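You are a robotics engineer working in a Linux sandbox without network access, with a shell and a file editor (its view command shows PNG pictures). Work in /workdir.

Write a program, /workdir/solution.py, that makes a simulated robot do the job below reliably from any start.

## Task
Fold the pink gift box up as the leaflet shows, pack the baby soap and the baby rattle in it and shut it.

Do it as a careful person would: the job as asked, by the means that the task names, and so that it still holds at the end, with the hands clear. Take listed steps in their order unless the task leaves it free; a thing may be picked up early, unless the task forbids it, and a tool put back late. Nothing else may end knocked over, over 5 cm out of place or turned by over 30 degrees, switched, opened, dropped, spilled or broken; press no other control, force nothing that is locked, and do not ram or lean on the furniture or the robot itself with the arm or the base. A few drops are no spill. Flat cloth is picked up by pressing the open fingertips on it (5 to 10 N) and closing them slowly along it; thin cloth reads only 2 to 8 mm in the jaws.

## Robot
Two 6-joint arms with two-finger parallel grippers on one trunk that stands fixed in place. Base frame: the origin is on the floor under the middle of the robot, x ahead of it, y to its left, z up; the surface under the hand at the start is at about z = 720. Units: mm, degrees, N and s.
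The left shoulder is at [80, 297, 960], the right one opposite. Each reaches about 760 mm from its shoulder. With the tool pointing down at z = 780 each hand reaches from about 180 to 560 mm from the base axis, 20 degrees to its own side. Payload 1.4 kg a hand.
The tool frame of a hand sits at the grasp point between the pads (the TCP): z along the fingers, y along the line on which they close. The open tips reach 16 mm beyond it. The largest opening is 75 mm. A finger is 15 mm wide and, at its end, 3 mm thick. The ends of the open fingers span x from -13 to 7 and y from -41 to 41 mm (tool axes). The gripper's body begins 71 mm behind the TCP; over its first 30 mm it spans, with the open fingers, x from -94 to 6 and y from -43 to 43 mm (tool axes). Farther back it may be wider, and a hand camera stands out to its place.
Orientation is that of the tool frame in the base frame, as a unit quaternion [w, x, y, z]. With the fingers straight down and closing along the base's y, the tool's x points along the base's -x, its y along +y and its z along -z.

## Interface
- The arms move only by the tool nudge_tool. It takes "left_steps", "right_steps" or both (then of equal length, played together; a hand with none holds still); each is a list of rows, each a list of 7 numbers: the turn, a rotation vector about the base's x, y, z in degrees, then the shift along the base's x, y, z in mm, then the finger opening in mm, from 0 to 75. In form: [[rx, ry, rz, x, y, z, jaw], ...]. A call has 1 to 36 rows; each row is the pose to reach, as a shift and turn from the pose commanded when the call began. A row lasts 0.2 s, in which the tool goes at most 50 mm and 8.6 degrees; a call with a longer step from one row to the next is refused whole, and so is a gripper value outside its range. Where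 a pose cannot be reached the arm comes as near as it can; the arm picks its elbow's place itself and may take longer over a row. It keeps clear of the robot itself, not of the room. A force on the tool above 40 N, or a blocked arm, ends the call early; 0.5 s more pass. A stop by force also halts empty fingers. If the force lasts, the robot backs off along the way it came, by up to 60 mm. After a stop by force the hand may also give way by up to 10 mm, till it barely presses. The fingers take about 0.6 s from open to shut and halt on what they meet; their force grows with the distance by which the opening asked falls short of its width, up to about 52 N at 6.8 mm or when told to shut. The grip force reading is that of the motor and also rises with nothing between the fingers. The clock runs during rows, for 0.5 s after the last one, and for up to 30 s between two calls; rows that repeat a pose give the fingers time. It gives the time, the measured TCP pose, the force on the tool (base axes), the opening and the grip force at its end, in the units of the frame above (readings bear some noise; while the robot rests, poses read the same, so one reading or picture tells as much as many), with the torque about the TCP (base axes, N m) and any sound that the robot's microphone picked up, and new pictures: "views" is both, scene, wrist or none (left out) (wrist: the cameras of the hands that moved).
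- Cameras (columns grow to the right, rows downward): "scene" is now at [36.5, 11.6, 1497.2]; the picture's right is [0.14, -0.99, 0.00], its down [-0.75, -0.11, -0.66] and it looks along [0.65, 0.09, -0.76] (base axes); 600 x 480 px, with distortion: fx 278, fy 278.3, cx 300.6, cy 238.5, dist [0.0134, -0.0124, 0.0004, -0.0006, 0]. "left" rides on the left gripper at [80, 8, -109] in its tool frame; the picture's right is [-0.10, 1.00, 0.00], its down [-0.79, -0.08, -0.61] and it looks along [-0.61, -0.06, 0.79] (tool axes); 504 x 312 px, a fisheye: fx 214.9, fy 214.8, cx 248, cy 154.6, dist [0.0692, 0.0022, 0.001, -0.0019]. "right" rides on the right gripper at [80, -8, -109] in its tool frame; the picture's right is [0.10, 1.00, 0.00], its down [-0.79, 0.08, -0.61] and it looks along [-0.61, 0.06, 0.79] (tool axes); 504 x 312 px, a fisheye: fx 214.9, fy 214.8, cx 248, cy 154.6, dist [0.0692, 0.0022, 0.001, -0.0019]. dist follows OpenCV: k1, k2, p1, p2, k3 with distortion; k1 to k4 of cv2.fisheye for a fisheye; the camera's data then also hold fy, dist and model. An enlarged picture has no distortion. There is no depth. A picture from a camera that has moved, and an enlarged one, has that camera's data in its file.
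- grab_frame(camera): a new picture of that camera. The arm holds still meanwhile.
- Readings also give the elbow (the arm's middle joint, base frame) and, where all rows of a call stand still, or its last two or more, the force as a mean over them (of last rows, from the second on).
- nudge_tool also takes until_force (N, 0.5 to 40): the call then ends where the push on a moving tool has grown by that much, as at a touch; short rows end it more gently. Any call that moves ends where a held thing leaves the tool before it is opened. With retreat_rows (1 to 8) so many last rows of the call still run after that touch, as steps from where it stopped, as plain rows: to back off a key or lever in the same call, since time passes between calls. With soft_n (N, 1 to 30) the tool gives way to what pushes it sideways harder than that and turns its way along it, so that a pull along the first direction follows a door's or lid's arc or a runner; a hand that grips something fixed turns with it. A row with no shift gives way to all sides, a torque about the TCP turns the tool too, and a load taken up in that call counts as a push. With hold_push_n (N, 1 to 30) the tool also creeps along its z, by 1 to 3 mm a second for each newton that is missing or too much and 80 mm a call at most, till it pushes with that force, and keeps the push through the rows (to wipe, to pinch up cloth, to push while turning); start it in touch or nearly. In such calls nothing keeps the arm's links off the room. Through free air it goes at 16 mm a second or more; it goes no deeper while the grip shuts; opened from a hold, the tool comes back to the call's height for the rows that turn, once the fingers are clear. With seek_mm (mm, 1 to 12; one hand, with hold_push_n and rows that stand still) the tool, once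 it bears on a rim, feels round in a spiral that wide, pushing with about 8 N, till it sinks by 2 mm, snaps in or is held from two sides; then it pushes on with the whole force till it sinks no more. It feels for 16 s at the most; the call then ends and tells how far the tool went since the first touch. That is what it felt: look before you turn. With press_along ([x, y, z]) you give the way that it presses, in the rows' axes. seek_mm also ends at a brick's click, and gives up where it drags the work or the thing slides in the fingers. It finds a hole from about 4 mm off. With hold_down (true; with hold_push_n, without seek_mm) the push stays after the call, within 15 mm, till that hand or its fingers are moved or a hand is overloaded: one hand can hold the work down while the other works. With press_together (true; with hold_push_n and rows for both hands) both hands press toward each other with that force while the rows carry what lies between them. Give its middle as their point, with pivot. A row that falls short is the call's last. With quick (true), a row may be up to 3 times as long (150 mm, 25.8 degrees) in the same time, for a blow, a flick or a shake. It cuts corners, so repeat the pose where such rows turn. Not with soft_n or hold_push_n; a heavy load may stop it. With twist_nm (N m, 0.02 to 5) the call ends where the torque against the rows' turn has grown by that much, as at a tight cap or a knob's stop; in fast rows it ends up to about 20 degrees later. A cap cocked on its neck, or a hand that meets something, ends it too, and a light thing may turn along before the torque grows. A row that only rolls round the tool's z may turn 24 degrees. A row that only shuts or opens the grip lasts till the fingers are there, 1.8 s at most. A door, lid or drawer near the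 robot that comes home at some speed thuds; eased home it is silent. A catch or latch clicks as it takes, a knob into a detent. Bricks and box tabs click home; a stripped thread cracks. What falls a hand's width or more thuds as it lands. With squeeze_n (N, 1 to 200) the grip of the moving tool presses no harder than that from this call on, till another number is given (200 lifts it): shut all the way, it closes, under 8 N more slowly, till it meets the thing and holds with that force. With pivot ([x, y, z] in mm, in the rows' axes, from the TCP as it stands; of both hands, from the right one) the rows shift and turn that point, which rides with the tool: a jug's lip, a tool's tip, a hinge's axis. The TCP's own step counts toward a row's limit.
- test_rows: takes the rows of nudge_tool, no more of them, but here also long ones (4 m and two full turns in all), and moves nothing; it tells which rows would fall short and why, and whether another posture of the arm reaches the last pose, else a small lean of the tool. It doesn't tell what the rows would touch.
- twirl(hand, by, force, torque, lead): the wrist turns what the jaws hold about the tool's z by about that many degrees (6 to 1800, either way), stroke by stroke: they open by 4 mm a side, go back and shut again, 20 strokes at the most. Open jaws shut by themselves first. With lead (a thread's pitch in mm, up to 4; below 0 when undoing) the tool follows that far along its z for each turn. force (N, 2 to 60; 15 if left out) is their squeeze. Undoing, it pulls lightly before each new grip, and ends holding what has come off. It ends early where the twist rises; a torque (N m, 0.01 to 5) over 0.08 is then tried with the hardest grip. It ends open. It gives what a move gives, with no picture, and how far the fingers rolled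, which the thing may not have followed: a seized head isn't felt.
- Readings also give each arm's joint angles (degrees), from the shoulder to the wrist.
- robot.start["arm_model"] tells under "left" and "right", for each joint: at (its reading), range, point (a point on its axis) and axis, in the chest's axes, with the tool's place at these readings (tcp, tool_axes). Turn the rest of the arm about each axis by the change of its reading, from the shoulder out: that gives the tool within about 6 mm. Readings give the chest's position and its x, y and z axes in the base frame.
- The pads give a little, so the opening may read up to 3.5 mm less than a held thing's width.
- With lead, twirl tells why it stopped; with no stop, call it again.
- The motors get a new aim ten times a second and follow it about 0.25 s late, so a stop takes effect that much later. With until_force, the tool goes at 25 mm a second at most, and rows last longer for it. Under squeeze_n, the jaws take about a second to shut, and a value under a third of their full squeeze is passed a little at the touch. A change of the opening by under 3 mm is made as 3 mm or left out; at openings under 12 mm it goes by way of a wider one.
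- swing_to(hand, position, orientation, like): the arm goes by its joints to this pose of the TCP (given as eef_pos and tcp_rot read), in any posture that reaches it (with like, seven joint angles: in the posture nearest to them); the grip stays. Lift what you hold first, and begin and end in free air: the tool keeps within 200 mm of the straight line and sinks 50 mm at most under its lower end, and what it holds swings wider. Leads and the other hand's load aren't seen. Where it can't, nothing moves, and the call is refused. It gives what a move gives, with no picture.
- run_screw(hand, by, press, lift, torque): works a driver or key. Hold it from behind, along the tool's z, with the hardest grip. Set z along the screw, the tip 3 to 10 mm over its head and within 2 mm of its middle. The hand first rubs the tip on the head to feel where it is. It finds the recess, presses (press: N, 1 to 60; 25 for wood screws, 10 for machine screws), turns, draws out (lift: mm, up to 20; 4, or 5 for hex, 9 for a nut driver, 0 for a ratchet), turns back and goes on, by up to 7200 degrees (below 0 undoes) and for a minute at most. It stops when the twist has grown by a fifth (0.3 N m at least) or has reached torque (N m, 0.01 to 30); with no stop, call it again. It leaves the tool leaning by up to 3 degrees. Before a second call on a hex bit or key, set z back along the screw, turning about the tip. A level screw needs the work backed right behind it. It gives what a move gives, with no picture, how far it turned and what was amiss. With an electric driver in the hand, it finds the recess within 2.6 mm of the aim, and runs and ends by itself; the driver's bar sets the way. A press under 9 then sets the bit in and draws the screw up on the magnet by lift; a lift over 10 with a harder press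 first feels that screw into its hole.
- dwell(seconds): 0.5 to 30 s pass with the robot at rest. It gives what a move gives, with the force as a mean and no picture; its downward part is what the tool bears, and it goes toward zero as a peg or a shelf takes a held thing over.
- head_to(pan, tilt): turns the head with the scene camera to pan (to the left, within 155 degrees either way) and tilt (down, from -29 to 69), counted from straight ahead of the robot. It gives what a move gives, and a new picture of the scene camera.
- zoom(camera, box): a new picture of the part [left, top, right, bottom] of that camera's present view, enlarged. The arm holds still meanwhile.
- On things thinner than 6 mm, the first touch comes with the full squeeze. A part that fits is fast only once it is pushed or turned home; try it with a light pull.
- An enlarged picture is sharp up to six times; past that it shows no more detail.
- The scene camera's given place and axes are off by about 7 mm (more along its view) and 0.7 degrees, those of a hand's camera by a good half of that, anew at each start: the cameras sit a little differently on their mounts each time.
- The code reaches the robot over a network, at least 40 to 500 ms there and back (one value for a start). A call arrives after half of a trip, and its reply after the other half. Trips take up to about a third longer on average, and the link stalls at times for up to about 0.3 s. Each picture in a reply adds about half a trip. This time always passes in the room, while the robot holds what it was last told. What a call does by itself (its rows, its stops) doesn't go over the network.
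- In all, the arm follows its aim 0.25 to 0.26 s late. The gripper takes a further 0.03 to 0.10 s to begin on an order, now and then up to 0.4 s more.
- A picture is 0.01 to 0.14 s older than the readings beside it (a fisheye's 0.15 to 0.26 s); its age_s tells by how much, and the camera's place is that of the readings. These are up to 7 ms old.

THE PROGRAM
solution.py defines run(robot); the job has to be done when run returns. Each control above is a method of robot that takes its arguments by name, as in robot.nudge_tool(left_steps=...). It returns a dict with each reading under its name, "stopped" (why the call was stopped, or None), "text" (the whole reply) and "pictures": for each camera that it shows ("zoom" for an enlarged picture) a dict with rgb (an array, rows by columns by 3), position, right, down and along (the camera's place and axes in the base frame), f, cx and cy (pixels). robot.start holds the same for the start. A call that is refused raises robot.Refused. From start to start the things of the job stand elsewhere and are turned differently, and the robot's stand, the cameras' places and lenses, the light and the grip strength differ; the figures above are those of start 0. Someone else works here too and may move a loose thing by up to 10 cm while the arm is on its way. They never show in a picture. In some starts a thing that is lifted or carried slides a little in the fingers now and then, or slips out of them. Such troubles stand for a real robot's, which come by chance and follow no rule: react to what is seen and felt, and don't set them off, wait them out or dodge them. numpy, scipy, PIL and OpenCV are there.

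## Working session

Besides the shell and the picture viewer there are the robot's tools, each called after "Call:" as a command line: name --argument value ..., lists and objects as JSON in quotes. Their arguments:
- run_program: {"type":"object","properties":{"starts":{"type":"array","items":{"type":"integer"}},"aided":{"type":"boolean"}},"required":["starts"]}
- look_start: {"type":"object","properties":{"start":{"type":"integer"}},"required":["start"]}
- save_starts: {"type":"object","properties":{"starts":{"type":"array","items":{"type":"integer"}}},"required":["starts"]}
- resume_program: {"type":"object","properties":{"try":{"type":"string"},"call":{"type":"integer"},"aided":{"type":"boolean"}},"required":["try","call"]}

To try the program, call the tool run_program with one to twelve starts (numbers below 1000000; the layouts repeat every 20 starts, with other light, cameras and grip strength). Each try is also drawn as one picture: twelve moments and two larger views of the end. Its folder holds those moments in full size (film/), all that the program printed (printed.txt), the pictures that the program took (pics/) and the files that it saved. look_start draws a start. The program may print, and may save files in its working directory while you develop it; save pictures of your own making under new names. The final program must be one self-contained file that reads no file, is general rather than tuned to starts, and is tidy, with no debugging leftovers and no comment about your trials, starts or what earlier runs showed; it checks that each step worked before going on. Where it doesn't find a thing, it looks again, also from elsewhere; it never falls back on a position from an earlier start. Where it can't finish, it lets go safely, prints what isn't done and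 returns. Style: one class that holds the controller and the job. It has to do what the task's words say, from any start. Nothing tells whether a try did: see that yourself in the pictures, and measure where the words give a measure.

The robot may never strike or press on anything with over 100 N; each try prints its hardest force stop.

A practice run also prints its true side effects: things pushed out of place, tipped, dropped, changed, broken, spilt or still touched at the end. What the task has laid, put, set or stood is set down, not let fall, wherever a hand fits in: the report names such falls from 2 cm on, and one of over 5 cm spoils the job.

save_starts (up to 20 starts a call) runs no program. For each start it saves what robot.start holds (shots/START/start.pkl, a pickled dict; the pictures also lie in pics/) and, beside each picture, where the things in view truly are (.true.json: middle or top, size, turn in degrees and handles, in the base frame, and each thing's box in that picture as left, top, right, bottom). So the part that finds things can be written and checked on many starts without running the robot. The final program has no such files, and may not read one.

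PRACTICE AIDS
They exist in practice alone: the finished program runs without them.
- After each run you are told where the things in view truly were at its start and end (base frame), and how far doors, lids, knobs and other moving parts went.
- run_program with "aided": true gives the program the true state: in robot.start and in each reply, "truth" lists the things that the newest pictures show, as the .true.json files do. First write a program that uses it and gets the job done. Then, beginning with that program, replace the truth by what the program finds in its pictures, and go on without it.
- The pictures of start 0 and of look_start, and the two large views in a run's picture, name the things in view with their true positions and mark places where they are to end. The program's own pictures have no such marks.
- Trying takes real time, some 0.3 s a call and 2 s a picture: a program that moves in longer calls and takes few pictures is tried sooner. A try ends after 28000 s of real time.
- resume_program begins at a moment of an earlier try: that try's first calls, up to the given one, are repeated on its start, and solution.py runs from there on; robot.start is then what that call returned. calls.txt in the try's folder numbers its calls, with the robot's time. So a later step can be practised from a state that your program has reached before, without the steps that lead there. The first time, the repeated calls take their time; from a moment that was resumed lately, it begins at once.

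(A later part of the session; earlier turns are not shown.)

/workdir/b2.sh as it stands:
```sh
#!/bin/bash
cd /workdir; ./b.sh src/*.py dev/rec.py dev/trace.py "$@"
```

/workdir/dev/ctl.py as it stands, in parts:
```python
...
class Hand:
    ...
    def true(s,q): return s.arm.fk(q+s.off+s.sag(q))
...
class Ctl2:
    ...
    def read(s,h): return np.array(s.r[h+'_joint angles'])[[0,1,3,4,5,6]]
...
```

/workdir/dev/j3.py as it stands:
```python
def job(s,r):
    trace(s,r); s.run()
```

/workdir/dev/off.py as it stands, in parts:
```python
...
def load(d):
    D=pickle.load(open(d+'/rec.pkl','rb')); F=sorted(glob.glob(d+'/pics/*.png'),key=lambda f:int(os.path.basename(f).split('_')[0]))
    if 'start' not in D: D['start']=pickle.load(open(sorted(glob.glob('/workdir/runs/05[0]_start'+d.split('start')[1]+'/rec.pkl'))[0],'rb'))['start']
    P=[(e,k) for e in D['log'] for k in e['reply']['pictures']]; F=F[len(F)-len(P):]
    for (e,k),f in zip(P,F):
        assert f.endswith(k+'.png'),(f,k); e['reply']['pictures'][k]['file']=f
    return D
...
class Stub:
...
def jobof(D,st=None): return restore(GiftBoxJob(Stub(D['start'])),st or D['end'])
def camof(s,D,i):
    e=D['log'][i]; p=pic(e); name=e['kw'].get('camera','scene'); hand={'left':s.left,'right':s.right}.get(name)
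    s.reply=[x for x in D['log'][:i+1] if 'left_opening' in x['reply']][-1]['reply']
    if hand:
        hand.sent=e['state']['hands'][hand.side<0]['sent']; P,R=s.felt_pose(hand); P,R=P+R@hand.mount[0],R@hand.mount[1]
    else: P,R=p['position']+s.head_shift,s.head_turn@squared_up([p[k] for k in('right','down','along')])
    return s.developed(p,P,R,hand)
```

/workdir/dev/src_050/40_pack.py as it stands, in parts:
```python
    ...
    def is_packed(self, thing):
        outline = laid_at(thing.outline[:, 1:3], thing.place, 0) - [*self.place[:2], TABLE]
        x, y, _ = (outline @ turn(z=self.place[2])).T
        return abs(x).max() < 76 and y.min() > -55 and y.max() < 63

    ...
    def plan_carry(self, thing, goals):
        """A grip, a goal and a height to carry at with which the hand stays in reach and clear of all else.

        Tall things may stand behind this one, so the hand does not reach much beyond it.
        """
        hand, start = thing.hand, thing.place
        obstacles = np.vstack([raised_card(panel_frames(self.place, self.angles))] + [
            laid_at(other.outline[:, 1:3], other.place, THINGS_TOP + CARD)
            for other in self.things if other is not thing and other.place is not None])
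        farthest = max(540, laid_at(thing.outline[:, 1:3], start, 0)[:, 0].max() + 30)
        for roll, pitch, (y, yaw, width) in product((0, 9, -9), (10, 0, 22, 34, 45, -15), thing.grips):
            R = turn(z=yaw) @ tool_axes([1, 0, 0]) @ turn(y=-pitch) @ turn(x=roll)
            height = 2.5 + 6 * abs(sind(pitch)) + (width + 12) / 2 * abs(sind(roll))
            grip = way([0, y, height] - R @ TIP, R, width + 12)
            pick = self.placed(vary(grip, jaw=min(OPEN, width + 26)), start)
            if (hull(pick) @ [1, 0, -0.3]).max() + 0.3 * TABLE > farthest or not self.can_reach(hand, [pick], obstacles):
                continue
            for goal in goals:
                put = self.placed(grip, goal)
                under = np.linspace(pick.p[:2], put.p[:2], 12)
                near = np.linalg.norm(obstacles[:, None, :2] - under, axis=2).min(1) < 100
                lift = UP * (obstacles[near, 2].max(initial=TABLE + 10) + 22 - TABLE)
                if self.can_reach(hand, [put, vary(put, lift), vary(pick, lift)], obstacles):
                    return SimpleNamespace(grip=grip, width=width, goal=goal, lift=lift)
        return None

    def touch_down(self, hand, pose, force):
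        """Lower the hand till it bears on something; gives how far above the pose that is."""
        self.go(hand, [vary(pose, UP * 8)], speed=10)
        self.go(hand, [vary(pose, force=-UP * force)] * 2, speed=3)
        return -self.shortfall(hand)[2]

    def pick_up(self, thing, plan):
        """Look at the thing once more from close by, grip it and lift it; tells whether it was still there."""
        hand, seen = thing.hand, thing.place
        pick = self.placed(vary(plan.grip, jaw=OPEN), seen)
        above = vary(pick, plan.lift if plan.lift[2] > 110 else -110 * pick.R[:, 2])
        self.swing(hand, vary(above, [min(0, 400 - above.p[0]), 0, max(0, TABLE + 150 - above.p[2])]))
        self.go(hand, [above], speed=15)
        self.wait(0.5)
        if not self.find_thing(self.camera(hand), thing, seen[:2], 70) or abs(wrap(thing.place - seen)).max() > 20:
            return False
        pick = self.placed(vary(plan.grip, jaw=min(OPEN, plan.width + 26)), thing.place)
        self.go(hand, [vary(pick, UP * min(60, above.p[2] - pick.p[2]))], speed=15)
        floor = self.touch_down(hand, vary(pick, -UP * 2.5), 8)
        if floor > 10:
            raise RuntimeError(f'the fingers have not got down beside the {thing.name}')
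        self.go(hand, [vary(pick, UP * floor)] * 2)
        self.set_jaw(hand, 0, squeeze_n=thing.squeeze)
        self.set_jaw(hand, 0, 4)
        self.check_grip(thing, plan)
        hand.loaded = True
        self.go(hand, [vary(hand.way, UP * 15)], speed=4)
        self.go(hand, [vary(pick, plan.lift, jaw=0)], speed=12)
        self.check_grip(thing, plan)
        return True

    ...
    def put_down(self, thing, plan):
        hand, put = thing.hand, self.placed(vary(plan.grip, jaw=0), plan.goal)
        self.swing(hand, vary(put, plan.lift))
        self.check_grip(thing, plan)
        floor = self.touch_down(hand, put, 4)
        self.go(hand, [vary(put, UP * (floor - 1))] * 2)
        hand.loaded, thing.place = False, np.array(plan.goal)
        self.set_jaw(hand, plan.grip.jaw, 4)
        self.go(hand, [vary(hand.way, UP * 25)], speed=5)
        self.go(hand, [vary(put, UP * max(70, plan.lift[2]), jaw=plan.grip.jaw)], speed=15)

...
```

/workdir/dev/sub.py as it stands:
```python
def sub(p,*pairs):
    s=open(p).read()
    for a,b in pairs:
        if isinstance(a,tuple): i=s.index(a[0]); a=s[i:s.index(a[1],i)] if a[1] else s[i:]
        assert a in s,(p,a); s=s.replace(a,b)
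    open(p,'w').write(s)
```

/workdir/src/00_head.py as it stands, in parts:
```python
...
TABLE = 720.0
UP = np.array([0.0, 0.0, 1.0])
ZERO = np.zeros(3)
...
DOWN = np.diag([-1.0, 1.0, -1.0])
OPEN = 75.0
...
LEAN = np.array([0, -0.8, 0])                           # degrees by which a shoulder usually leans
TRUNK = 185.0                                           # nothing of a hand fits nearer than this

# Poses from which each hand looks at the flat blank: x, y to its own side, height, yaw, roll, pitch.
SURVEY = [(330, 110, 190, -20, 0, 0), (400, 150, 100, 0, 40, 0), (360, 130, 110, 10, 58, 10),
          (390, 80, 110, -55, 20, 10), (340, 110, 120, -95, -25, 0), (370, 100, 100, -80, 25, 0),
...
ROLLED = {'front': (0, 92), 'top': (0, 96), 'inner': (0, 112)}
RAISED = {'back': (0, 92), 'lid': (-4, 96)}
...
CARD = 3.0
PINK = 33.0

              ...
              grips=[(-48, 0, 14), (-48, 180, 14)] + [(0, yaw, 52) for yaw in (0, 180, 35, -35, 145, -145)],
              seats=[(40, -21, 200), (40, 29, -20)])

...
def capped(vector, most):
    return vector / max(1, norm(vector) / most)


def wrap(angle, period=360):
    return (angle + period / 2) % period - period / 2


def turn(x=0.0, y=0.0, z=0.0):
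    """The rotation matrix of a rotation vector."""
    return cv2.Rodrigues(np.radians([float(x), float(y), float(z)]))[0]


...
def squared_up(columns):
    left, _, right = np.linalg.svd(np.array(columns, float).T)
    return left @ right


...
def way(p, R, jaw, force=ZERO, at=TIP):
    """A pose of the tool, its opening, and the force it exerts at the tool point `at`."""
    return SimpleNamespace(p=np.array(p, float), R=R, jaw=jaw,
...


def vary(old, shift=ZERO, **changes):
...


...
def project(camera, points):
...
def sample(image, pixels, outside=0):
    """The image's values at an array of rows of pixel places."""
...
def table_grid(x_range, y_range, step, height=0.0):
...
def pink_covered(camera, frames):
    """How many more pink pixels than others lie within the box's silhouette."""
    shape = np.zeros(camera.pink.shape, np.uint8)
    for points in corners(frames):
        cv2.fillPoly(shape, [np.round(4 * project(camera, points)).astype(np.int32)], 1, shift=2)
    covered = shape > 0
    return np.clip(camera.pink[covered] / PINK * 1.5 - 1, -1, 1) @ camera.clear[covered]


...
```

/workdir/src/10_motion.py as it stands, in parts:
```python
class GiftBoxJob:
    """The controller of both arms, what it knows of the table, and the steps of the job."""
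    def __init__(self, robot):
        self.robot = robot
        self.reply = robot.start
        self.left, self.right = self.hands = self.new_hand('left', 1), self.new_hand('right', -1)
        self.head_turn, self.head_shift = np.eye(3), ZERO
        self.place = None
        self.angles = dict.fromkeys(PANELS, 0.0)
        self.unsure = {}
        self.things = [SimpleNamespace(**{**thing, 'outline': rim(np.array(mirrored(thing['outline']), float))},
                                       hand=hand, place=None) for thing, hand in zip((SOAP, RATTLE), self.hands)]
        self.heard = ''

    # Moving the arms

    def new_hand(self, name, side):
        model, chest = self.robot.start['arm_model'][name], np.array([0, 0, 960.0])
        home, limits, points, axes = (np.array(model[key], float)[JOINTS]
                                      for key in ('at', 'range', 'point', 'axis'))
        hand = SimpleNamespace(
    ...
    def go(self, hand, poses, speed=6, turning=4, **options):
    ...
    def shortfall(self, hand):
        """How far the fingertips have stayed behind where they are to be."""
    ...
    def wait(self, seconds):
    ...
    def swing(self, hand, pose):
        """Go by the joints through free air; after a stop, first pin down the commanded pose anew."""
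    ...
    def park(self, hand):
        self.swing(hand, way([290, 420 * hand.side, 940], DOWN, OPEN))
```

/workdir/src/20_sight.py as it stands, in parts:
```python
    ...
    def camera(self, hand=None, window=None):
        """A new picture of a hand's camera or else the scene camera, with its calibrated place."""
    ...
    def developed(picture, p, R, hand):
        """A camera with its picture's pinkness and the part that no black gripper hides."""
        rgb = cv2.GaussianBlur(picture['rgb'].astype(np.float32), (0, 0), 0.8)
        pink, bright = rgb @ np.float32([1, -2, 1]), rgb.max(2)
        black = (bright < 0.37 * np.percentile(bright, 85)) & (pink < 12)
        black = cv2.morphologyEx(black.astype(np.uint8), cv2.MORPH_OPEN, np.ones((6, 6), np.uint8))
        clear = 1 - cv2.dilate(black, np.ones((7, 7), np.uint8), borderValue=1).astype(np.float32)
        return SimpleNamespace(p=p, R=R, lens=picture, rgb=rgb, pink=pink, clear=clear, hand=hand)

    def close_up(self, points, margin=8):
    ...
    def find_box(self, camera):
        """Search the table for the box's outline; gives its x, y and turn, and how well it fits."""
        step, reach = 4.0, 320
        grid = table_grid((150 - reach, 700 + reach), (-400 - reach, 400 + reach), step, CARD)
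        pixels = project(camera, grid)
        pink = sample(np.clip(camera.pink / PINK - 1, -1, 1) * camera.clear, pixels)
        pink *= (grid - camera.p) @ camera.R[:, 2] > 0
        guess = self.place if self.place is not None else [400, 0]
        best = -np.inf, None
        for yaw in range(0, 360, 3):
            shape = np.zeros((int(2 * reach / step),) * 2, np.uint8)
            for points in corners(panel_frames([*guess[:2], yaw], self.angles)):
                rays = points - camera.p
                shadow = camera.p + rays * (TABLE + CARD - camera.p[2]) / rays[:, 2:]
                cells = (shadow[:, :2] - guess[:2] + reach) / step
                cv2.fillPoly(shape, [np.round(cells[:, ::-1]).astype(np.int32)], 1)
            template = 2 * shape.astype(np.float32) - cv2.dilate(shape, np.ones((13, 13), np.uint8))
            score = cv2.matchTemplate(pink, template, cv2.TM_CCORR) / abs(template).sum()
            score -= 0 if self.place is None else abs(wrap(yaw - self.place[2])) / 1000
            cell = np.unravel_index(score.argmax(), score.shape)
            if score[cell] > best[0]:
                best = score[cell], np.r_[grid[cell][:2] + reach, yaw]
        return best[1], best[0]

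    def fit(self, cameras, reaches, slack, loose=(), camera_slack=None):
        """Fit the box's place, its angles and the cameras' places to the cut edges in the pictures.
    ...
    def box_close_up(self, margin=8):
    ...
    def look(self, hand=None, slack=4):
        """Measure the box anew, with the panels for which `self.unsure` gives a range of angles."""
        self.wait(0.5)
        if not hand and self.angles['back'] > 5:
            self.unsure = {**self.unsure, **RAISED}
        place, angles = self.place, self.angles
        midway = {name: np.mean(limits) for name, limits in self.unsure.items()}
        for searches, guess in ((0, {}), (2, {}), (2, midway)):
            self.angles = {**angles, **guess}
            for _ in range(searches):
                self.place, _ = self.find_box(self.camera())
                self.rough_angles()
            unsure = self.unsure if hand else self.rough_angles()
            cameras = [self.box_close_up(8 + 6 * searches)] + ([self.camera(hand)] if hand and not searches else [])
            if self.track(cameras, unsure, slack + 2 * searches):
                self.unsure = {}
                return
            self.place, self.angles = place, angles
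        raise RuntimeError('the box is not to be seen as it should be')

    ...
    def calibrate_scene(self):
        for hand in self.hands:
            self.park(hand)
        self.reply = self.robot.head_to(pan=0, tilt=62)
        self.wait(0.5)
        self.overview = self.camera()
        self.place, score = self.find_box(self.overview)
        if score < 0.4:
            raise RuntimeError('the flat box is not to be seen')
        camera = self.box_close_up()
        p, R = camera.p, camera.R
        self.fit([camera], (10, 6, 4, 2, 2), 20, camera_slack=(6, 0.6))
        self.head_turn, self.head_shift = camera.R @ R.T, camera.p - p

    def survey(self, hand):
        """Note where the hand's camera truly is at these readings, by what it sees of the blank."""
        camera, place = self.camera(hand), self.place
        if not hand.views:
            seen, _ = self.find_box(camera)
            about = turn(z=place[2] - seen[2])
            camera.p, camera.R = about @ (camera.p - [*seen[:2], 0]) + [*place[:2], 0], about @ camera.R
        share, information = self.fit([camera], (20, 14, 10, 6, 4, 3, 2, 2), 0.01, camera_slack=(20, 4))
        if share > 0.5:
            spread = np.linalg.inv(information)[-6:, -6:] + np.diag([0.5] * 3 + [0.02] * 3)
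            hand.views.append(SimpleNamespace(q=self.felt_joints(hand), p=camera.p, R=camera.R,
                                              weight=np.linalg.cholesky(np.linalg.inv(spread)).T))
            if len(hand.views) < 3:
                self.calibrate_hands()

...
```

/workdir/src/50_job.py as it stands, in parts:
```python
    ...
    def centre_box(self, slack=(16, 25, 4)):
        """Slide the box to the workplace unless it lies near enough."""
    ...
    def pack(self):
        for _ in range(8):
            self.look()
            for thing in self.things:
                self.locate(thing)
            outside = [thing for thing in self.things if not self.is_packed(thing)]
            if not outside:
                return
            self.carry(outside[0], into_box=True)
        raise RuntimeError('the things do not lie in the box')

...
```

```bash
cd /workdir && cat > dev/t46.py <<'E'
import sys,json; sys.path.insert(0,'/workdir/dev')
from off import *
from multiprocessing import Pool
def one(run):
    if isinstance(run,int):
        st=pickle.load(open(f'shots/{run}/start.pkl','rb')); s=GiftBoxJob(Stub(st)); p=st['pictures']['scene']
        cam=s.developed(p,np.array(p['position']),squared_up([p[k] for k in('right','down','along')]),None)
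        t=[t for t in json.load(open(f'shots/{run}/pics/000_scene.true.json'))['things'] if t['name']=='pink gift box'][0]; T=np.r_[t['centre'][:2],t['yaw']]
    else:
        D=load('runs/'+run); s=jobof(D,D['log'][6]['state']); cam=camof(s,D,6); T=D['log'][6]['true']['place']
    s.place,score=s.find_box(cam); e=wrap(s.place-T)
    share=s.fit([cam],(6,4,2,2),20,camera_slack=(6,.6))[0]
    px=project(cam,np.array([[200,y,720] for y in(-200,-100,0,100,200)]))[None]
    return f"{run} {T} err {e.round()} score {score:.2f} share {share:.2f} {wrap(s.place-T).round()} trunk {sample(cam.rgb.max(2),px)[0].round()} thr {0.37*np.percentile(cam.rgb.max(2),85):.0f} clear {sample(cam.clear,px)[0].mean():.1f}"
if __name__=='__main__':
    print('\n'.join(Pool(2).map(one,[f'050_start{k}' for k in(1,6,11,13,14,16,17,19)]+sorted(map(int,os.listdir('shots'))))))
E
sleep 5; time OMP_NUM_THREADS=1 python3 dev/t46.py
```

```text
050_start1 [ 366. -107.  146.] err [20. 15.  1.] score 0.80 share 0.74 [10.  2. -0.] trunk [115. 100.  96.  91.  85.] thr 84 clear 0.8
050_start6 [310. -97. 147.] err [32.  5. 15.] score 0.67 share 0.14 [38.  3. 16.] trunk [115. 112. 108. 106. 102.] thr 82 clear 1.0
050_start11 [ 388.  -67. -165.] err [ 2. -5.  0.] score 0.88 share 0.90 [-2. -3.  0.] trunk [222. 216. 194. 209. 211.] thr 90 clear 0.8
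050_start13 [467. -39. 151.] err [-13.  -1.  -1.] score 0.74 share 0.88 [ 5. -7.  0.] trunk [69. 72. 72. 78. 78.] thr 71 clear 0.2
050_start14 [ 388.  -97. -147.] err [6. 5. 0.] score 0.83 share 0.89 [ 1.  7. -0.] trunk [204. 196. 184. 191. 188.] thr 75 clear 1.0
050_start16 [306.  33. 162.] err [8. 3. 0.] score 0.45 share 0.83 [11.  3. -0.] trunk [72. 66. 66. 67. 69.] thr 74 clear 0.0
050_start17 [393. 119. 165.] err [ 9. -7.  0.] score 0.85 share 0.87 [10. -5. -0.] trunk [98. 94. 83. 80. 76.] thr 80 clear 0.8
050_start19 [ 283.  -50. -154.] err [-1.  2.  1.] score 0.65 share 0.81 [6. 7. 0.] trunk [172. 169. 146. 138. 135.] thr 73 clear 0.8
0 [429. 115. 178.] err [ 5.  1. -1.] score 0.71 share 0.88 [ 2. -3.  0.] trunk [141. 126.  87.  99. 128.] thr 82 clear 0.6
1 [ 366. -107.  146.] err [24.  7.  1.] score 0.79 share 0.80 [10. -0. -0.] trunk [76. 88. 88. 86. 80.] thr 84 clear 0.2
2 [329.  20. 140.] err [29. 36. 16.] score 0.63 share 0.13 [34. 32. 11.] trunk [92. 92. 86. 77. 60.] thr 80 clear 0.6
3 [ 440.   99. -179.] err [ 6. 13. -1.] score 0.64 share 0.83 [5. 8. 0.] trunk [80. 64. 58. 61. 93.] thr 73 clear 0.2
4 [277. -57. 143.] err [-3.  9.  1.] score 0.53 share 0.79 [5. 6. 1.] trunk [ 83.  98. 113. 122. 142.] thr 83 clear 0.2
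5 [320.  15. 177.] err [-2.  1.  0.] score 0.71 share 0.79 [4. 1. 0.] trunk [159. 160. 160. 151. 150.] thr 77 clear 0.7
6 [310. -97. 147.] err [ 12. -19.   0.] score 0.67 share 0.75 [ -3. -13.  -0.] trunk [188. 180. 200. 214. 215.] thr 83 clear 1.0
7 [ 302.   32. -158.] err [ 4.  4. -1.] score 0.54 share 0.87 [ 9.  5. -1.] trunk [145. 109.  78.  76.  70.] thr 86 clear 0.4
8 [301.  37. 159.] err [-3.  7.  0.] score 0.53 share 0.81 [-10.   9.   0.] trunk [204. 196. 179. 171. 161.] thr 69 clear 1.0
9 [388. 127. 155.] err [ -2. -15.   1.] score 0.85 share 0.86 [ -4. -17.   0.] trunk [203. 193. 213. 212. 202.] thr 84 clear 1.0
10 [317. -33. 154.] err [ 1. -7. -1.] score 0.52 share 0.71 [ 4. -7. -1.] trunk [105. 109.  97.  85.  77.] thr 66 clear 0.8
11 [ 388.  -67. -165.] err [ 2. -5.  0.] score 0.85 share 0.87 [-2. -3.  1.] trunk [215. 188. 177. 203. 212.] thr 89 clear 0.8
12 [295.  79. 164.] err [3. 5. 1.] score 0.53 share 0.83 [-1.  5. -0.] trunk [189. 177. 175. 176. 173.] thr 75 clear 1.0
13 [467. -39. 151.] err [-9. -1. -1.] score 0.75 share 0.87 [ 6. -8.  0.] trunk [69. 71. 68. 79. 72.] thr 71 clear 0.0
14 [ 388.  -97. -147.] err [6. 1. 0.] score 0.81 share 0.89 [ 2.  7. -0.] trunk [171. 159. 154. 159. 160.] thr 75 clear 0.7
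15 [ 365.   31. -155.] err [-3. -7.  2.] score 0.85 share 0.90 [-1. -1.  1.] trunk [179. 170. 155. 193. 209.] thr 94 clear 1.0
16 [306.  33. 162.] err [8. 3. 0.] score 0.43 share 0.83 [ 9.  5. -0.] trunk [66. 60. 51. 56. 61.] thr 72 clear 0.0
17 [393. 119. 165.] err [ 9. -7.  0.] score 0.85 share 0.88 [10. -6. -0.] trunk [97. 95. 87. 80. 67.] thr 80 clear 0.8
18 [348. -11. 142.] err [14. -5.  2.] score 0.69 share 0.67 [11. -8. -1.] trunk [96. 85. 80. 79. 76.] thr 76 clear 0.9
19 [ 283.  -50. -154.] err [-1.  2.  1.] score 0.65 share 0.88 [6. 7. 0.] trunk [158. 136. 124. 140. 131.] thr 73 clear 0.4
21 [ 366. -107.  146.] err [ 8. -9.  1.] score 0.79 share 0.78 [-6. -6.  0.] trunk [226. 204. 234. 234. 235.] thr 84 clear 1.0
22 [329.  20. 140.] err [5. 8. 1.] score 0.57 share 0.78 [3. 5. 0.] trunk [156. 175. 145. 152. 174.] thr 78 clear 0.9
23 [ 440.   99. -179.] err [10.  1. -1.] score 0.79 share 0.86 [ 8. -2. -0.] trunk [87. 74. 62. 68. 87.] thr 72 clear 0.5
24 [277. -57. 143.] err [13.  9.  1.] score 0.48 share 0.78 [ 7. 10.  0.] trunk [55. 75. 73. 71. 70.] thr 74 clear 0.0
25 [320.  15. 177.] err [6. 1. 0.] score 0.79 share 0.76 [7. 2. 1.] trunk [110. 122. 153. 169. 184.] thr 79 clear 1.0
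26 [310. -97. 147.] err [ 0. -3.  0.] score 0.46 share 0.74 [ 2. -4. -1.] trunk [166. 109. 132. 128. 105.] thr 74 clear 0.5
27 [ 302.   32. -158.] err [ 8. -4. -1.] score 0.74 share 0.86 [10.  4. -0.] trunk [101.  90.  75.  76.  73.] thr 76 clear 0.4
28 [301.  37. 159.] err [-7.  3.  3.] score 0.65 share 0.60 [-6.  6.  1.] trunk [241. 240. 240. 240. 234.] thr 90 clear 1.0
29 [388. 127. 155.] err [10. -7.  1.] score 0.70 share 0.86 [ -1. -10.  -0.] trunk [191. 170. 176. 130. 168.] thr 70 clear 1.0
30 [317. -33. 154.] err [5. 5. 5.] score 0.61 share 0.64 [-9.  5.  0.] trunk [200. 199. 204. 199. 200.] thr 77 clear 1.0
31 [ 388.  -67. -165.] err [6. 7. 0.] score 0.69 share 0.84 [8. 5. 0.] trunk [83. 55. 51. 62. 68.] thr 75 clear 0.0
32 [295.  79. 164.] err [11. -3. -2.] score 0.45 share 0.86 [15. -1. -1.] trunk [71. 69. 51. 62. 55.] thr 77 clear 0.0
33 [467. -39. 151.] err [-13.  -1.   2.] score 0.78 share 0.88 [-14.  -6.   1.] trunk [ 80.  87.  90. 110. 113.] thr 74 clear 1.0
34 [ 388.  -97. -147.] err [2. 1. 0.] score 0.79 share 0.89 [8. 8. 0.] trunk [75. 74. 69. 76. 78.] thr 75 clear 0.2
35 [ 365.   31. -155.] err [5. 9. 2.] score 0.78 share 0.85 [11.  9.  1.] trunk [84. 64. 88. 88. 87.] thr 83 clear 0.6
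36 [306.  33. 162.] err [ 8. -1.  0.] score 0.64 share 0.66 [-2. -1. -1.] trunk [196. 199. 168. 190. 164.] thr 78 clear 0.9
37 [393. 119. 165.] err [ 9. -7.  0.] score 0.70 share 0.86 [10. -3.  1.] trunk [77. 78. 69. 66. 65.] thr 74 clear 0.4
46 [310. -97. 147.] err [12. -7.  0.] score 0.56 share 0.80 [ 5. -6. -1.] trunk [169. 146. 139. 136. 122.] thr 73 clear 0.4
66 [310. -97. 147.] err [12.  1.  3.] score 0.44 share 0.79 [-6.  4.  0.] trunk [177. 158. 156. 161. 160.] thr 69 clear 1.0
86 [310. -97. 147.] err [20. 33.  9.] score 0.37 share 0.61 [ 3. 21. -0.] trunk [188. 175. 164. 160. 144.] thr 90 clear 0.6
real	0m6.689s
user	0m12.151s
sys	0m0.333s
```

```bash
cd /workdir && python3 - <<'E'
import sys; sys.path.insert(0,'/workdir/dev')
from off import *
ims=[]
for k in (1,6,11,13,14,16,17,19):
    D=load(f'runs/050_start{k}'); s=jobof(D,D['log'][6]['state']); cam=camof(s,D,6); s2=jobof(D,D['log'][200 if k!=6 else 6]['state']); c2=camof(s2,D,6)
    o=[]
    for c in (cam,c2):
        g=table_grid((150,280),(-380,381),1)[:,::95]; v=sample(c.rgb.max(2),project(c,g)); o.append(150+np.diff(v,axis=0).argmax(0))
    print(k,cam.p,*o)
    im=np.ascontiguousarray(cam.lens['rgb']).copy(); im[cam.clear<.5]//=np.array([1,3,3],np.uint8); ims.append(im)
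cv2.imwrite('dev/o.png',np.vstack([np.hstack(ims[:2]),np.hstack(ims[2:4])])[...,::-1])
E
```

```text
1 [  22.1    0.1 1480.1] [203 206 206 208 208 210 209 210 212] [199 199 195 197 195 196 193 193 191]
6 [  22.2    0.1 1480.1] [202 202 201 201 201 204 203 204 204] [202 202 201 201 201 204 203 204 204]
11 [  22.1    0.  1480. ] [201 202 201 200 198 199 199 192 191] [199 199 199 200 198 200 200 196 193]
13 [  22.3    0.  1480.2] [240 239 239 242 241 241 241 242 246] [254 253 253 253 253 251 250 250 254]
14 [  22.2   -0.1 1480. ] [195 195 195 196 196 196 196 197 195] [204 202 202 202 201 202 202 202 199]
16 [  22.1    0.  1480. ] [208 208 208 205 205 205 203 202 202] [196 197 196 194 193 193 194 192 192]
17 [  22.1    0.  1480. ] [208 208 209 209 207 208 208 203 203] [202 202 202 200 200 200 200 195 193]
19 [  22.2    0.1 1480.1] [194 194 193 192 193 192 193 193 193] [194 194 193 193 193 192 193 193 193]
```

```bash
cd /workdir && cat > dev/ed1.py <<'E'
import sys; sys.path.insert(0,'/workdir/dev')
from sub import sub
sub('/workdir/src/20_sight.py',
('''the part that no black gripper hides."""''','''the part that the robot itself does not hide."""'''),
('''        return SimpleNamespace(p=p, R=R, lens=picture, rgb=rgb, pink=pink, clear=clear, hand=hand)
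''','''        camera = SimpleNamespace(p=p, R=R, lens=picture, rgb=rgb, pink=pink, clear=clear, hand=hand)
        if not hand:
            cv2.fillPoly(clear, [np.round(project(camera, UNDER_CHEST)).astype(np.int32)], 0)
        return camera
'''),
("np.clip(camera.pink / PINK - 1, -1, 1) * camera.clear","np.clip(camera.pink / PINK - 1, -1, 1) * camera.clear"))
sub('/workdir/src/00_head.py',
("\n# Poses from which each hand","""
# The part of the table that the chest hides from the scene camera.
UNDER_CHEST = np.array([[0, -500, TABLE], [212, -500, TABLE], [212, 500, TABLE], [0, 500, TABLE]])

# Poses from which each hand"""),
("camera.pink[covered] / PINK * 1.5 - 1","camera.pink[covered] / PINK - 1"),
("PINK = 33.0","PINK = 22.0"))
E
python3 dev/ed1.py; grep -n PINK src/*.py; OMP_NUM_THREADS=1 python3 dev/t46.py | sed 's/trunk.*//; s/\[[^]]*\] err//' | paste - - | cut -c1-150
```

```text
src/00_head.py:64:PINK = 22.0
src/00_head.py:394:    return np.clip(camera.pink[covered] / PINK - 1, -1, 1) @ camera.clear[covered]
src/20_sight.py:45:        pink = sample(np.clip(camera.pink / PINK - 1, -1, 1) * camera.clear, pixels)
050_start1  [16. 11.  1.] score 0.78 share 0.83 [10.  3. -1.] 	050_start6  [ 20. -15.   3.] score 0.66 share 0.87 [  0. -11.  -0.] 
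050_start11  [ 2. -5.  0.] score 0.88 share 0.90 [-2. -3.  0.] 	050_start13  [-13.  -1.  -1.] score 0.84 share 0.88 [ 5. -7.  0.] 
050_start14  [6. 5. 0.] score 0.89 share 0.89 [ 1.  7. -0.] 	050_start16  [12.  3.  0.] score 0.73 share 0.85 [11.  3. -0.] 
050_start17  [ 9. -7.  0.] score 0.86 share 0.87 [10. -5. -0.] 	050_start19  [-1.  2.  1.] score 0.68 share 0.89 [6. 7. 0.] 
0  [ 5.  1. -1.] score 0.92 share 0.88 [ 2. -3.  0.] 	1  [24.  7.  1.] score 0.80 share 0.85 [10. -0. -0.] 
2  [13. 20.  1.] score 0.62 share 0.84 [ 3. 12.  0.] 	3  [ 6. 13. -1.] score 0.78 share 0.83 [5. 8. 0.] 
4  [-3.  5.  1.] score 0.52 share 0.87 [4. 6. 1.] 	5  [-2.  1.  0.] score 0.78 share 0.82 [ 2. -1.  0.] 
6  [ 16. -19.   0.] score 0.65 share 0.86 [ -3. -12.  -0.] 	7  [ 4.  4. -1.] score 0.64 share 0.86 [ 9.  5. -1.] 
8  [-3.  7.  0.] score 0.64 share 0.83 [-11.  10.   0.] 	9  [ -2. -15.   1.] score 0.84 share 0.87 [ -4. -17.   0.] 
10  [ 1. -3. -1.] score 0.69 share 0.83 [ 3. -5. -1.] 	11  [ 2. -5.  0.] score 0.85 share 0.87 [-2. -3.  1.] 
12  [3. 5. 1.] score 0.67 share 0.86 [-2.  5. -0.] 	13  [-13.  -1.  -1.] score 0.84 share 0.87 [ 6. -8.  0.] 
14  [6. 1. 0.] score 0.89 share 0.89 [ 2.  7. -0.] 	15  [ 1. -7.  2.] score 0.87 share 0.89 [-0. -1.  1.] 
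16  [12.  7.  0.] score 0.72 share 0.83 [10.  6. -0.] 	17  [ 9. -7.  0.] score 0.86 share 0.88 [10. -6. -0.] 
18  [10. -5. -1.] score 0.72 share 0.84 [10. -9. -1.] 	19  [3. 2. 1.] score 0.67 share 0.88 [6. 6. 0.] 
21  [12. -5.  1.] score 0.73 share 0.85 [-5. -4.  0.] 	22  [5. 8. 1.] score 0.65 share 0.83 [3. 6. 0.] 
23  [10.  1. -1.] score 0.85 share 0.86 [ 8. -2. -0.] 	24  [13.  9.  1.] score 0.60 share 0.85 [ 7. 10.  0.] 
25  [ 2. -3.  3.] score 0.76 share 0.83 [ 4. -0.  1.] 	26  [ 0. -3.  0.] score 0.59 share 0.79 [ 2. -4. -1.] 
27  [ 8. -4. -1.] score 0.72 share 0.86 [ 9.  3. -0.] 	28  [-3.  7.  0.] score 0.55 share 0.86 [-8.  8.  1.] 
29  [10. -7.  1.] score 0.86 share 0.87 [ -1. -10.  -0.] 	30  [-3.  5.  2.] score 0.70 share 0.83 [-12.   6.   0.] 
31  [6. 7. 0.] score 0.73 share 0.84 [8. 5. 0.] 	32  [15. -3. -2.] score 0.68 share 0.86 [16. -1. -1.] 
33  [-13.  -1.   2.] score 0.89 share 0.88 [-14.  -6.   1.] 	34  [2. 1. 0.] score 0.88 share 0.89 [8. 8. 0.] 
35  [9. 9. 2.] score 0.87 share 0.84 [11.  9.  1.] 	36  [ 8. -1.  0.] score 0.68 share 0.86 [-3. -0. -1.] 
37  [ 9. -7.  0.] score 0.89 share 0.86 [10. -3.  1.] 	46  [12. -7.  0.] score 0.66 share 0.88 [ 4. -6. -1.] 
66  [12. -3.  0.] score 0.68 share 0.86 [-6.  3.  0.] 	86  [ 0. 21.  0.] score 0.60 share 0.86 [-1. 20. -0.] 
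```

```bash
cd /workdir && cat > dev/ed1.py <<'E'
import sys; sys.path.insert(0,'/workdir/dev')
from sub import sub
sub('/workdir/src/20_sight.py',
(('        self.reply = self.robot.head_to(pan=0, tilt=62)','    def survey(self'),'''        self.head_turn, self.head_shift = np.eye(3), ZERO
        for pan, tilt in ((0, 62), (15, 55), (-15, 55)):
            self.reply = self.robot.head_to(pan=pan, tilt=tilt)
            self.wait(0.5)
            self.overview, self.place = self.camera(), None
            self.place = self.find_box(self.overview)
            camera = self.box_close_up(12)
            p, R = camera.p, camera.R
            if self.fit([camera], (18, 10, 6, 4, 2, 2), 20, camera_slack=(6, 0.6))[0] > 0.5:
                self.head_turn, self.head_shift = camera.R @ R.T, camera.p - p
                return
        raise RuntimeError('the flat box is not to be seen')

'''),
("gives its x, y and turn, and how well it fits.","gives its x, y and turn."),
("        return best[1], best[0]\n","        return best[1]\n"),
("self.place, _ = self.find_box","self.place = self.find_box"),
("seen, _ = self.find_box","seen = self.find_box"))
sub('/workdir/src/00_head.py',("seats=[(40, -21, 200), (40, 29, -20)]","seats=[(40, -20, 200), (40, 29, -20)]"),
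("TRUNK = 185.0 ","PARKING = np.array([290.0, 420.0, 940.0])               # where the left hand waits; the right one opposite\nTRUNK = 185.0 "))
sub('/workdir/src/10_motion.py',("way([290, 420 * hand.side, 940], DOWN, OPEN)","way(PARKING * [1, hand.side, 1], DOWN, OPEN)"))
sub('/workdir/src/40_pack.py',
("abs(x).max() < 76 and y.min() > -55 and y.max() < 63","abs(x).max() < 84 and y.min() > -63 and y.max() < 71"),
('''                under = np.linspace(pick.p[:2], put.p[:2], 12)
''','''                tour = np.array([pick.p, put.p, PARKING * [1, hand.side, 1]])[:, :2]
                under = np.linspace(tour, np.roll(tour, 1, 0), 12).reshape(-1, 2)
'''),
(('    def touch_down(','    def pick_up('),'''    def touch_down(self, hand, pose, force):
        """Lower the hand to the pose, making up for its sideways lag, till it bears on something.

        Gives the pose at which it then stands without a load, and how far above the given one that is.
        """
        self.go(hand, [vary(pose, UP * 45), vary(pose, UP * 26)], speed=10)
        pose = vary(pose, capped(self.shortfall(hand) * [1, 1, 0], 10))
        self.go(hand, [vary(pose, UP * 8)])
        self.go(hand, [vary(pose, force=-UP * force)] * 2, speed=3)
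        floor = -self.shortfall(hand)[2]
        return vary(pose, UP * floor), floor

'''),
('''        self.swing(hand, vary(above, [min(0, 400 - above.p[0]), 0, max(0, TABLE + 150 - above.p[2])]))
''','''        self.swing(hand, vary(above, [min(0, 400 - above.p[0]), 0, max(0, TABLE + 150 - above.p[2])]))
'''),
('''        self.go(hand, [vary(pick, UP * min(60, above.p[2] - pick.p[2]))], speed=15)
        floor = self.touch_down(hand, vary(pick, -UP * 2.5), 8)
''','''        self.go(hand, [vary(pick, UP * 60)], speed=15)
        down, floor = self.touch_down(hand, vary(pick, -UP * 2.5), 8)
'''),
("[vary(pick, UP * floor)] * 2","[vary(down, UP * 2.5)] * 2"),
('''        floor = self.touch_down(hand, put, 4)
        self.go(hand, [vary(put, UP * (floor - 1))] * 2)
''','''        down, _ = self.touch_down(hand, put, 4)
        self.go(hand, [vary(down, -UP)] * 2)
'''))
sub('/workdir/src/50_job.py',
('''        for _ in range(8):
            self.look()
''','''        for _ in range(8):
            self.look()
            self.centre_box((20, 25, 8))
'''))
E
python3 dev/ed1.py; sed -i 's/s.place,score=s.find_box(cam)/s.place,score=s.find_box(cam),0/' dev/t46.py; cat dev/dry3.py dev/stub.py
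```

```text
# kinematic dry run of the whole job on a layout: readings follow commands, looks are scripted
import pickle,sys,numpy as np,os,json,glob
G={'__name__':'x'}; exec(compile(open('/workdir/solution.py').read(),'solution.py','exec'),G); globals().update(G)
st=int(sys.argv[1]); os.makedirs(f'/tmp/dry{st}',exist_ok=True); os.chdir(f'/tmp/dry{st}')
S=pickle.load(open(f'/workdir/shots/{st}/start.pkl','rb')); T={}
for f in glob.glob(f'/workdir/shots/{st}/pics/*.true.json'):
    d=json.load(open(f)); d=d if isinstance(d,list) else d.get('things',d)
    for t in d: T[t['name']]=t
place=np.array([*T['pink gift box']['centre'][:2],T['pink gift box']['yaw']%360])
class Fake:
    Refused=KeyError
    def __init__(s): s.start=dict(S); s.t=0; s.jaw={'left':75,'right':75}
    def __getattr__(s,k):
        def f(**kw):
            r=dict(S,pictures={},stopped=None,text='')
            s.t+=.5+.2*len(kw.get('left_steps') or kw.get('right_steps') or [])+kw.get('seconds',0); r['time_s']=s.t
            for h in JOB[0].hands:
                r[h.name+'_joint angles']=np.insert(h.q,2,0)
                if h.name+'_steps' in kw: s.jaw[h.name]=kw[h.name+'_steps'][-1][6]
                r[h.name+'_opening']=s.jaw[h.name]
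            if kw.get('squeeze_n')==24: r['heard']='click'
            return r
        return f
JOB=[]
def cs(s):
    JOB.append(s); s.place=place; s.park(s.left); s.park(s.right); s.robot.true['place']=place
    for th,o in zip(s.things,(17.5,27)):
        t=T[th.name]; th.true=np.r_[laid_at(np.array([0,o]),(*t['centre'][:2],t['yaw']),0)[:2],t['yaw']]
def look(s,hand=None,slack=4):
    for n,(a,b) in s.unsure.items():
        if 'ear' in n: s.angles[n]=(88 if s.angles[n]>60 else 74 if s.angles[n]>-8 or 'left' in n else 25) if b>50 else -38
        elif a==78: s.angles[n]=90
        elif s.unsure is ROLLED: pass
        elif n=='back' and b<70: s.angles[n]=15 if b==45 else 43
        elif n=='lid' and b<30: s.angles[n]=6
        elif n in('back','lid') or (a,b)==(40,110): pass
        else: s.angles[n]=min(b,88.5 if n!='flap' else 60,s.angles[n]+(12 if n=='inner' else 24))
    s.unsure={}
def locate(s,th):
    if th.place is None: th.place=th.true
def stands(s,thing):
    offset = (thing.outline[:, 2].min() + thing.outline[:, 2].max()) / 2
    return [(*laid_at(np.array([0, -offset]), (400,390*thing.hand.side, yaw), 0)[:2], yaw) for yaw in (90, -90, 60, 120, -60, -120, 30, 150, -30, -150, 0, 180)]
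J=GiftBoxJob
J.calibrate_scene=cs; J.calibrate=lambda s,n:0; J.look=look; J.locate=locate; J.stands=stands; J.camera=lambda s,h=None:SimpleNamespace(hand=h)
J.find_thing=staticmethod(lambda *a:True); J.check_grip=lambda *a:0
if len(sys.argv)>2: exec(open(sys.argv[2]).read())
r=Fake(); G['run'](r); print('ok',st,r.t); os.system("egrep -h 'PLAN|TROUBLE' trace.txt")
exec(open('/workdir/dev/clear.py').read())
GiftBoxJob.check_pin=lambda s:0
_pt=GiftBoxJob.press_tabs
def pt(s): _pt(s); s.heard+='click, click'
GiftBoxJob.press_tabs=pt
```

```bash
cd /workdir && ./b2.sh dev/j3.py && for k in 4 7; do (OMP_NUM_THREADS=1 python3 dev/dry3.py $k /workdir/dev/stub.py 2>&1 | tail -12 | cut -c1-200) & done; wait
```

```text
land:right4 {'gap': 397, 'trunk': 28, 'joint': np.float64(28.3), 'pitch': 0, 'j': 'r3'}
pinch_up:right4 {'gap': 403, 'trunk': 34, 'joint': np.float64(17.6), 'pitch': 0, 'j': 'r3'}
sweep_over:right4 {'gap': 386, 'trunk': 49, 'joint': np.float64(7.3), 'pitch': 0, 'j': 'r3'}
fold_wings_and_flap:right4 {'gap': 427, 'trunk': 78, 'joint': np.float64(20.4), 'pitch': 0, 'j': 'r3'}
clamp_front:left4 {'gap': 420, 'trunk': 90, 'joint': np.float64(21.8), 'pitch': 0, 'j': 'l3'}
lift_lid:right4 {'gap': 93, 'trunk': 79, 'joint': np.float64(10.4), 'pitch': 0, 'j': 'r3'}
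raise_back:right4 {'gap': 67, 'trunk': 78, 'joint': np.float64(21.6), 'pitch': 0, 'j': 'r3'}
unclamp:left4 {'gap': 213, 'trunk': 90, 'joint': np.float64(34.4), 'pitch': 0, 'j': 'l3'}
fold_back:left4 {'gap': 241, 'trunk': 127, 'joint': np.float64(20.4), 'pitch': 0, 'j': 'l3'}
fold_back:right4 {'gap': 525, 'trunk': 81, 'joint': np.float64(20.4), 'pitch': 0, 'j': 'r3'}
let_go:left4 {'gap': 565, 'trunk': 999, 'joint': np.float64(20.4), 'pitch': 0, 'j': 'l3'}
let_go:right4 {'gap': 565, 'trunk': 999, 'joint': np.float64(20.4), 'pitch': 0, 'j': 'r3'}
land:right4 {'gap': 402, 'trunk': 34, 'joint': np.float64(27.0), 'pitch': 0, 'j': 'r3'}
pinch_up:right4 {'gap': 407, 'trunk': 40, 'joint': np.float64(16.0), 'pitch': 0, 'j': 'r3'}
sweep_over:right4 {'gap': 386, 'trunk': 55, 'joint': np.float64(5.4), 'pitch': 0, 'j': 'r3'}
fold_wings_and_flap:right4 {'gap': 432, 'trunk': 84, 'joint': np.float64(20.4), 'pitch': 0, 'j': 'r3'}
clamp_front:left4 {'gap': 420, 'trunk': 88, 'joint': np.float64(21.8), 'pitch': 0, 'j': 'l3'}
lift_lid:right4 {'gap': 94, 'trunk': 88, 'joint': np.float64(10.4), 'pitch': 0, 'j': 'r3'}
raise_back:right4 {'gap': 67, 'trunk': 88, 'joint': np.float64(21.3), 'pitch': 0, 'j': 'r3'}
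unclamp:left4 {'gap': 213, 'trunk': 88, 'joint': np.float64(34.7), 'pitch': 0, 'j': 'l3'}
fold_back:left4 {'gap': 241, 'trunk': 127, 'joint': np.float64(20.4), 'pitch': 0, 'j': 'l3'}
fold_back:right4 {'gap': 526, 'trunk': 86, 'joint': np.float64(20.4), 'pitch': 0, 'j': 'r3'}
let_go:left4 {'gap': 565, 'trunk': 999, 'joint': np.float64(20.4), 'pitch': 0, 'j': 'l3'}
let_go:right4 {'gap': 565, 'trunk': 999, 'joint': np.float64(20.4), 'pitch': 0, 'j': 'r3'}
```

```bash
cd /workdir && python3 - <<'E'
s=open('dev/dry3.py').read()
s=s.replace("        elif s.unsure is ROLLED: pass\n","        elif s.unsure is ROLLED: pass\n        elif s.unsure is RAISED: s.angles.update(back=43,lid=6)\n        elif n=='flap' and (a,b) in((10,80),(0,110)): pass\n")
open('dev/dry3.py','w').write(s)
E
for k in 4 7; do (OMP_NUM_THREADS=1 python3 dev/dry3.py $k /workdir/dev/stub.py 2>&1 | egrep -v "'gap'" | cut -c1-200) & done; wait
```

```text
4 PLAN baby soap (50, array([  0. , -14.7,  19.3]), array([ -7.9,  -7.9, -89.8]), array([382.5, 390. ,  90. ]), array([ 0.,  0., 32.]))
25 PLAN baby rattle (14, array([ -0. , -50.8,  19.3]), array([ 7.9, -7.9, 89.8]), array([ 431., -390.,  -90.]), array([ 0.,  0., 32.]))
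338 PLAN baby soap (50, array([ -2.5, -14.8,  24. ]), array([ -0.8, -14.9, -88.8]), array([409.4,  58.7, 362. ]), array([ 0. ,  0. , 77.5]))
359 PLAN baby rattle (14, array([ -0. , -50.8,  19.3]), array([ 7.9, -7.9, 89.8]), array([334.3,  58.6, 382. ]), array([  0. ,   0. , 192.5]))
The box is folded, packed and shut.
ok 7 882.1999999999994
4 PLAN baby soap (50, array([  0. , -14.7,  19.3]), array([ -7.9,  -7.9, -89.8]), array([382.5, 390. ,  90. ]), array([ 0.,  0., 32.]))
335 PLAN baby soap (50, array([ -2.5, -14.8,  24. ]), array([ -0.8, -14.9, -88.8]), array([410. ,  57.5, 360. ]), array([ 0. ,  0. , 77.5]))
356 PLAN baby rattle (52, array([ 0. ,  0. , 18.5]), array([  -0.,   -0., -125.]), array([335.,  11., 160.]), array([  0. ,   0. , 192.5]))
The box is folded, packed and shut.
ok 4 883.1999999999994
```

```bash
cd /workdir && rm -rf dev/src_058 && cp -r src dev/src_058
```

```text
(no output)
```

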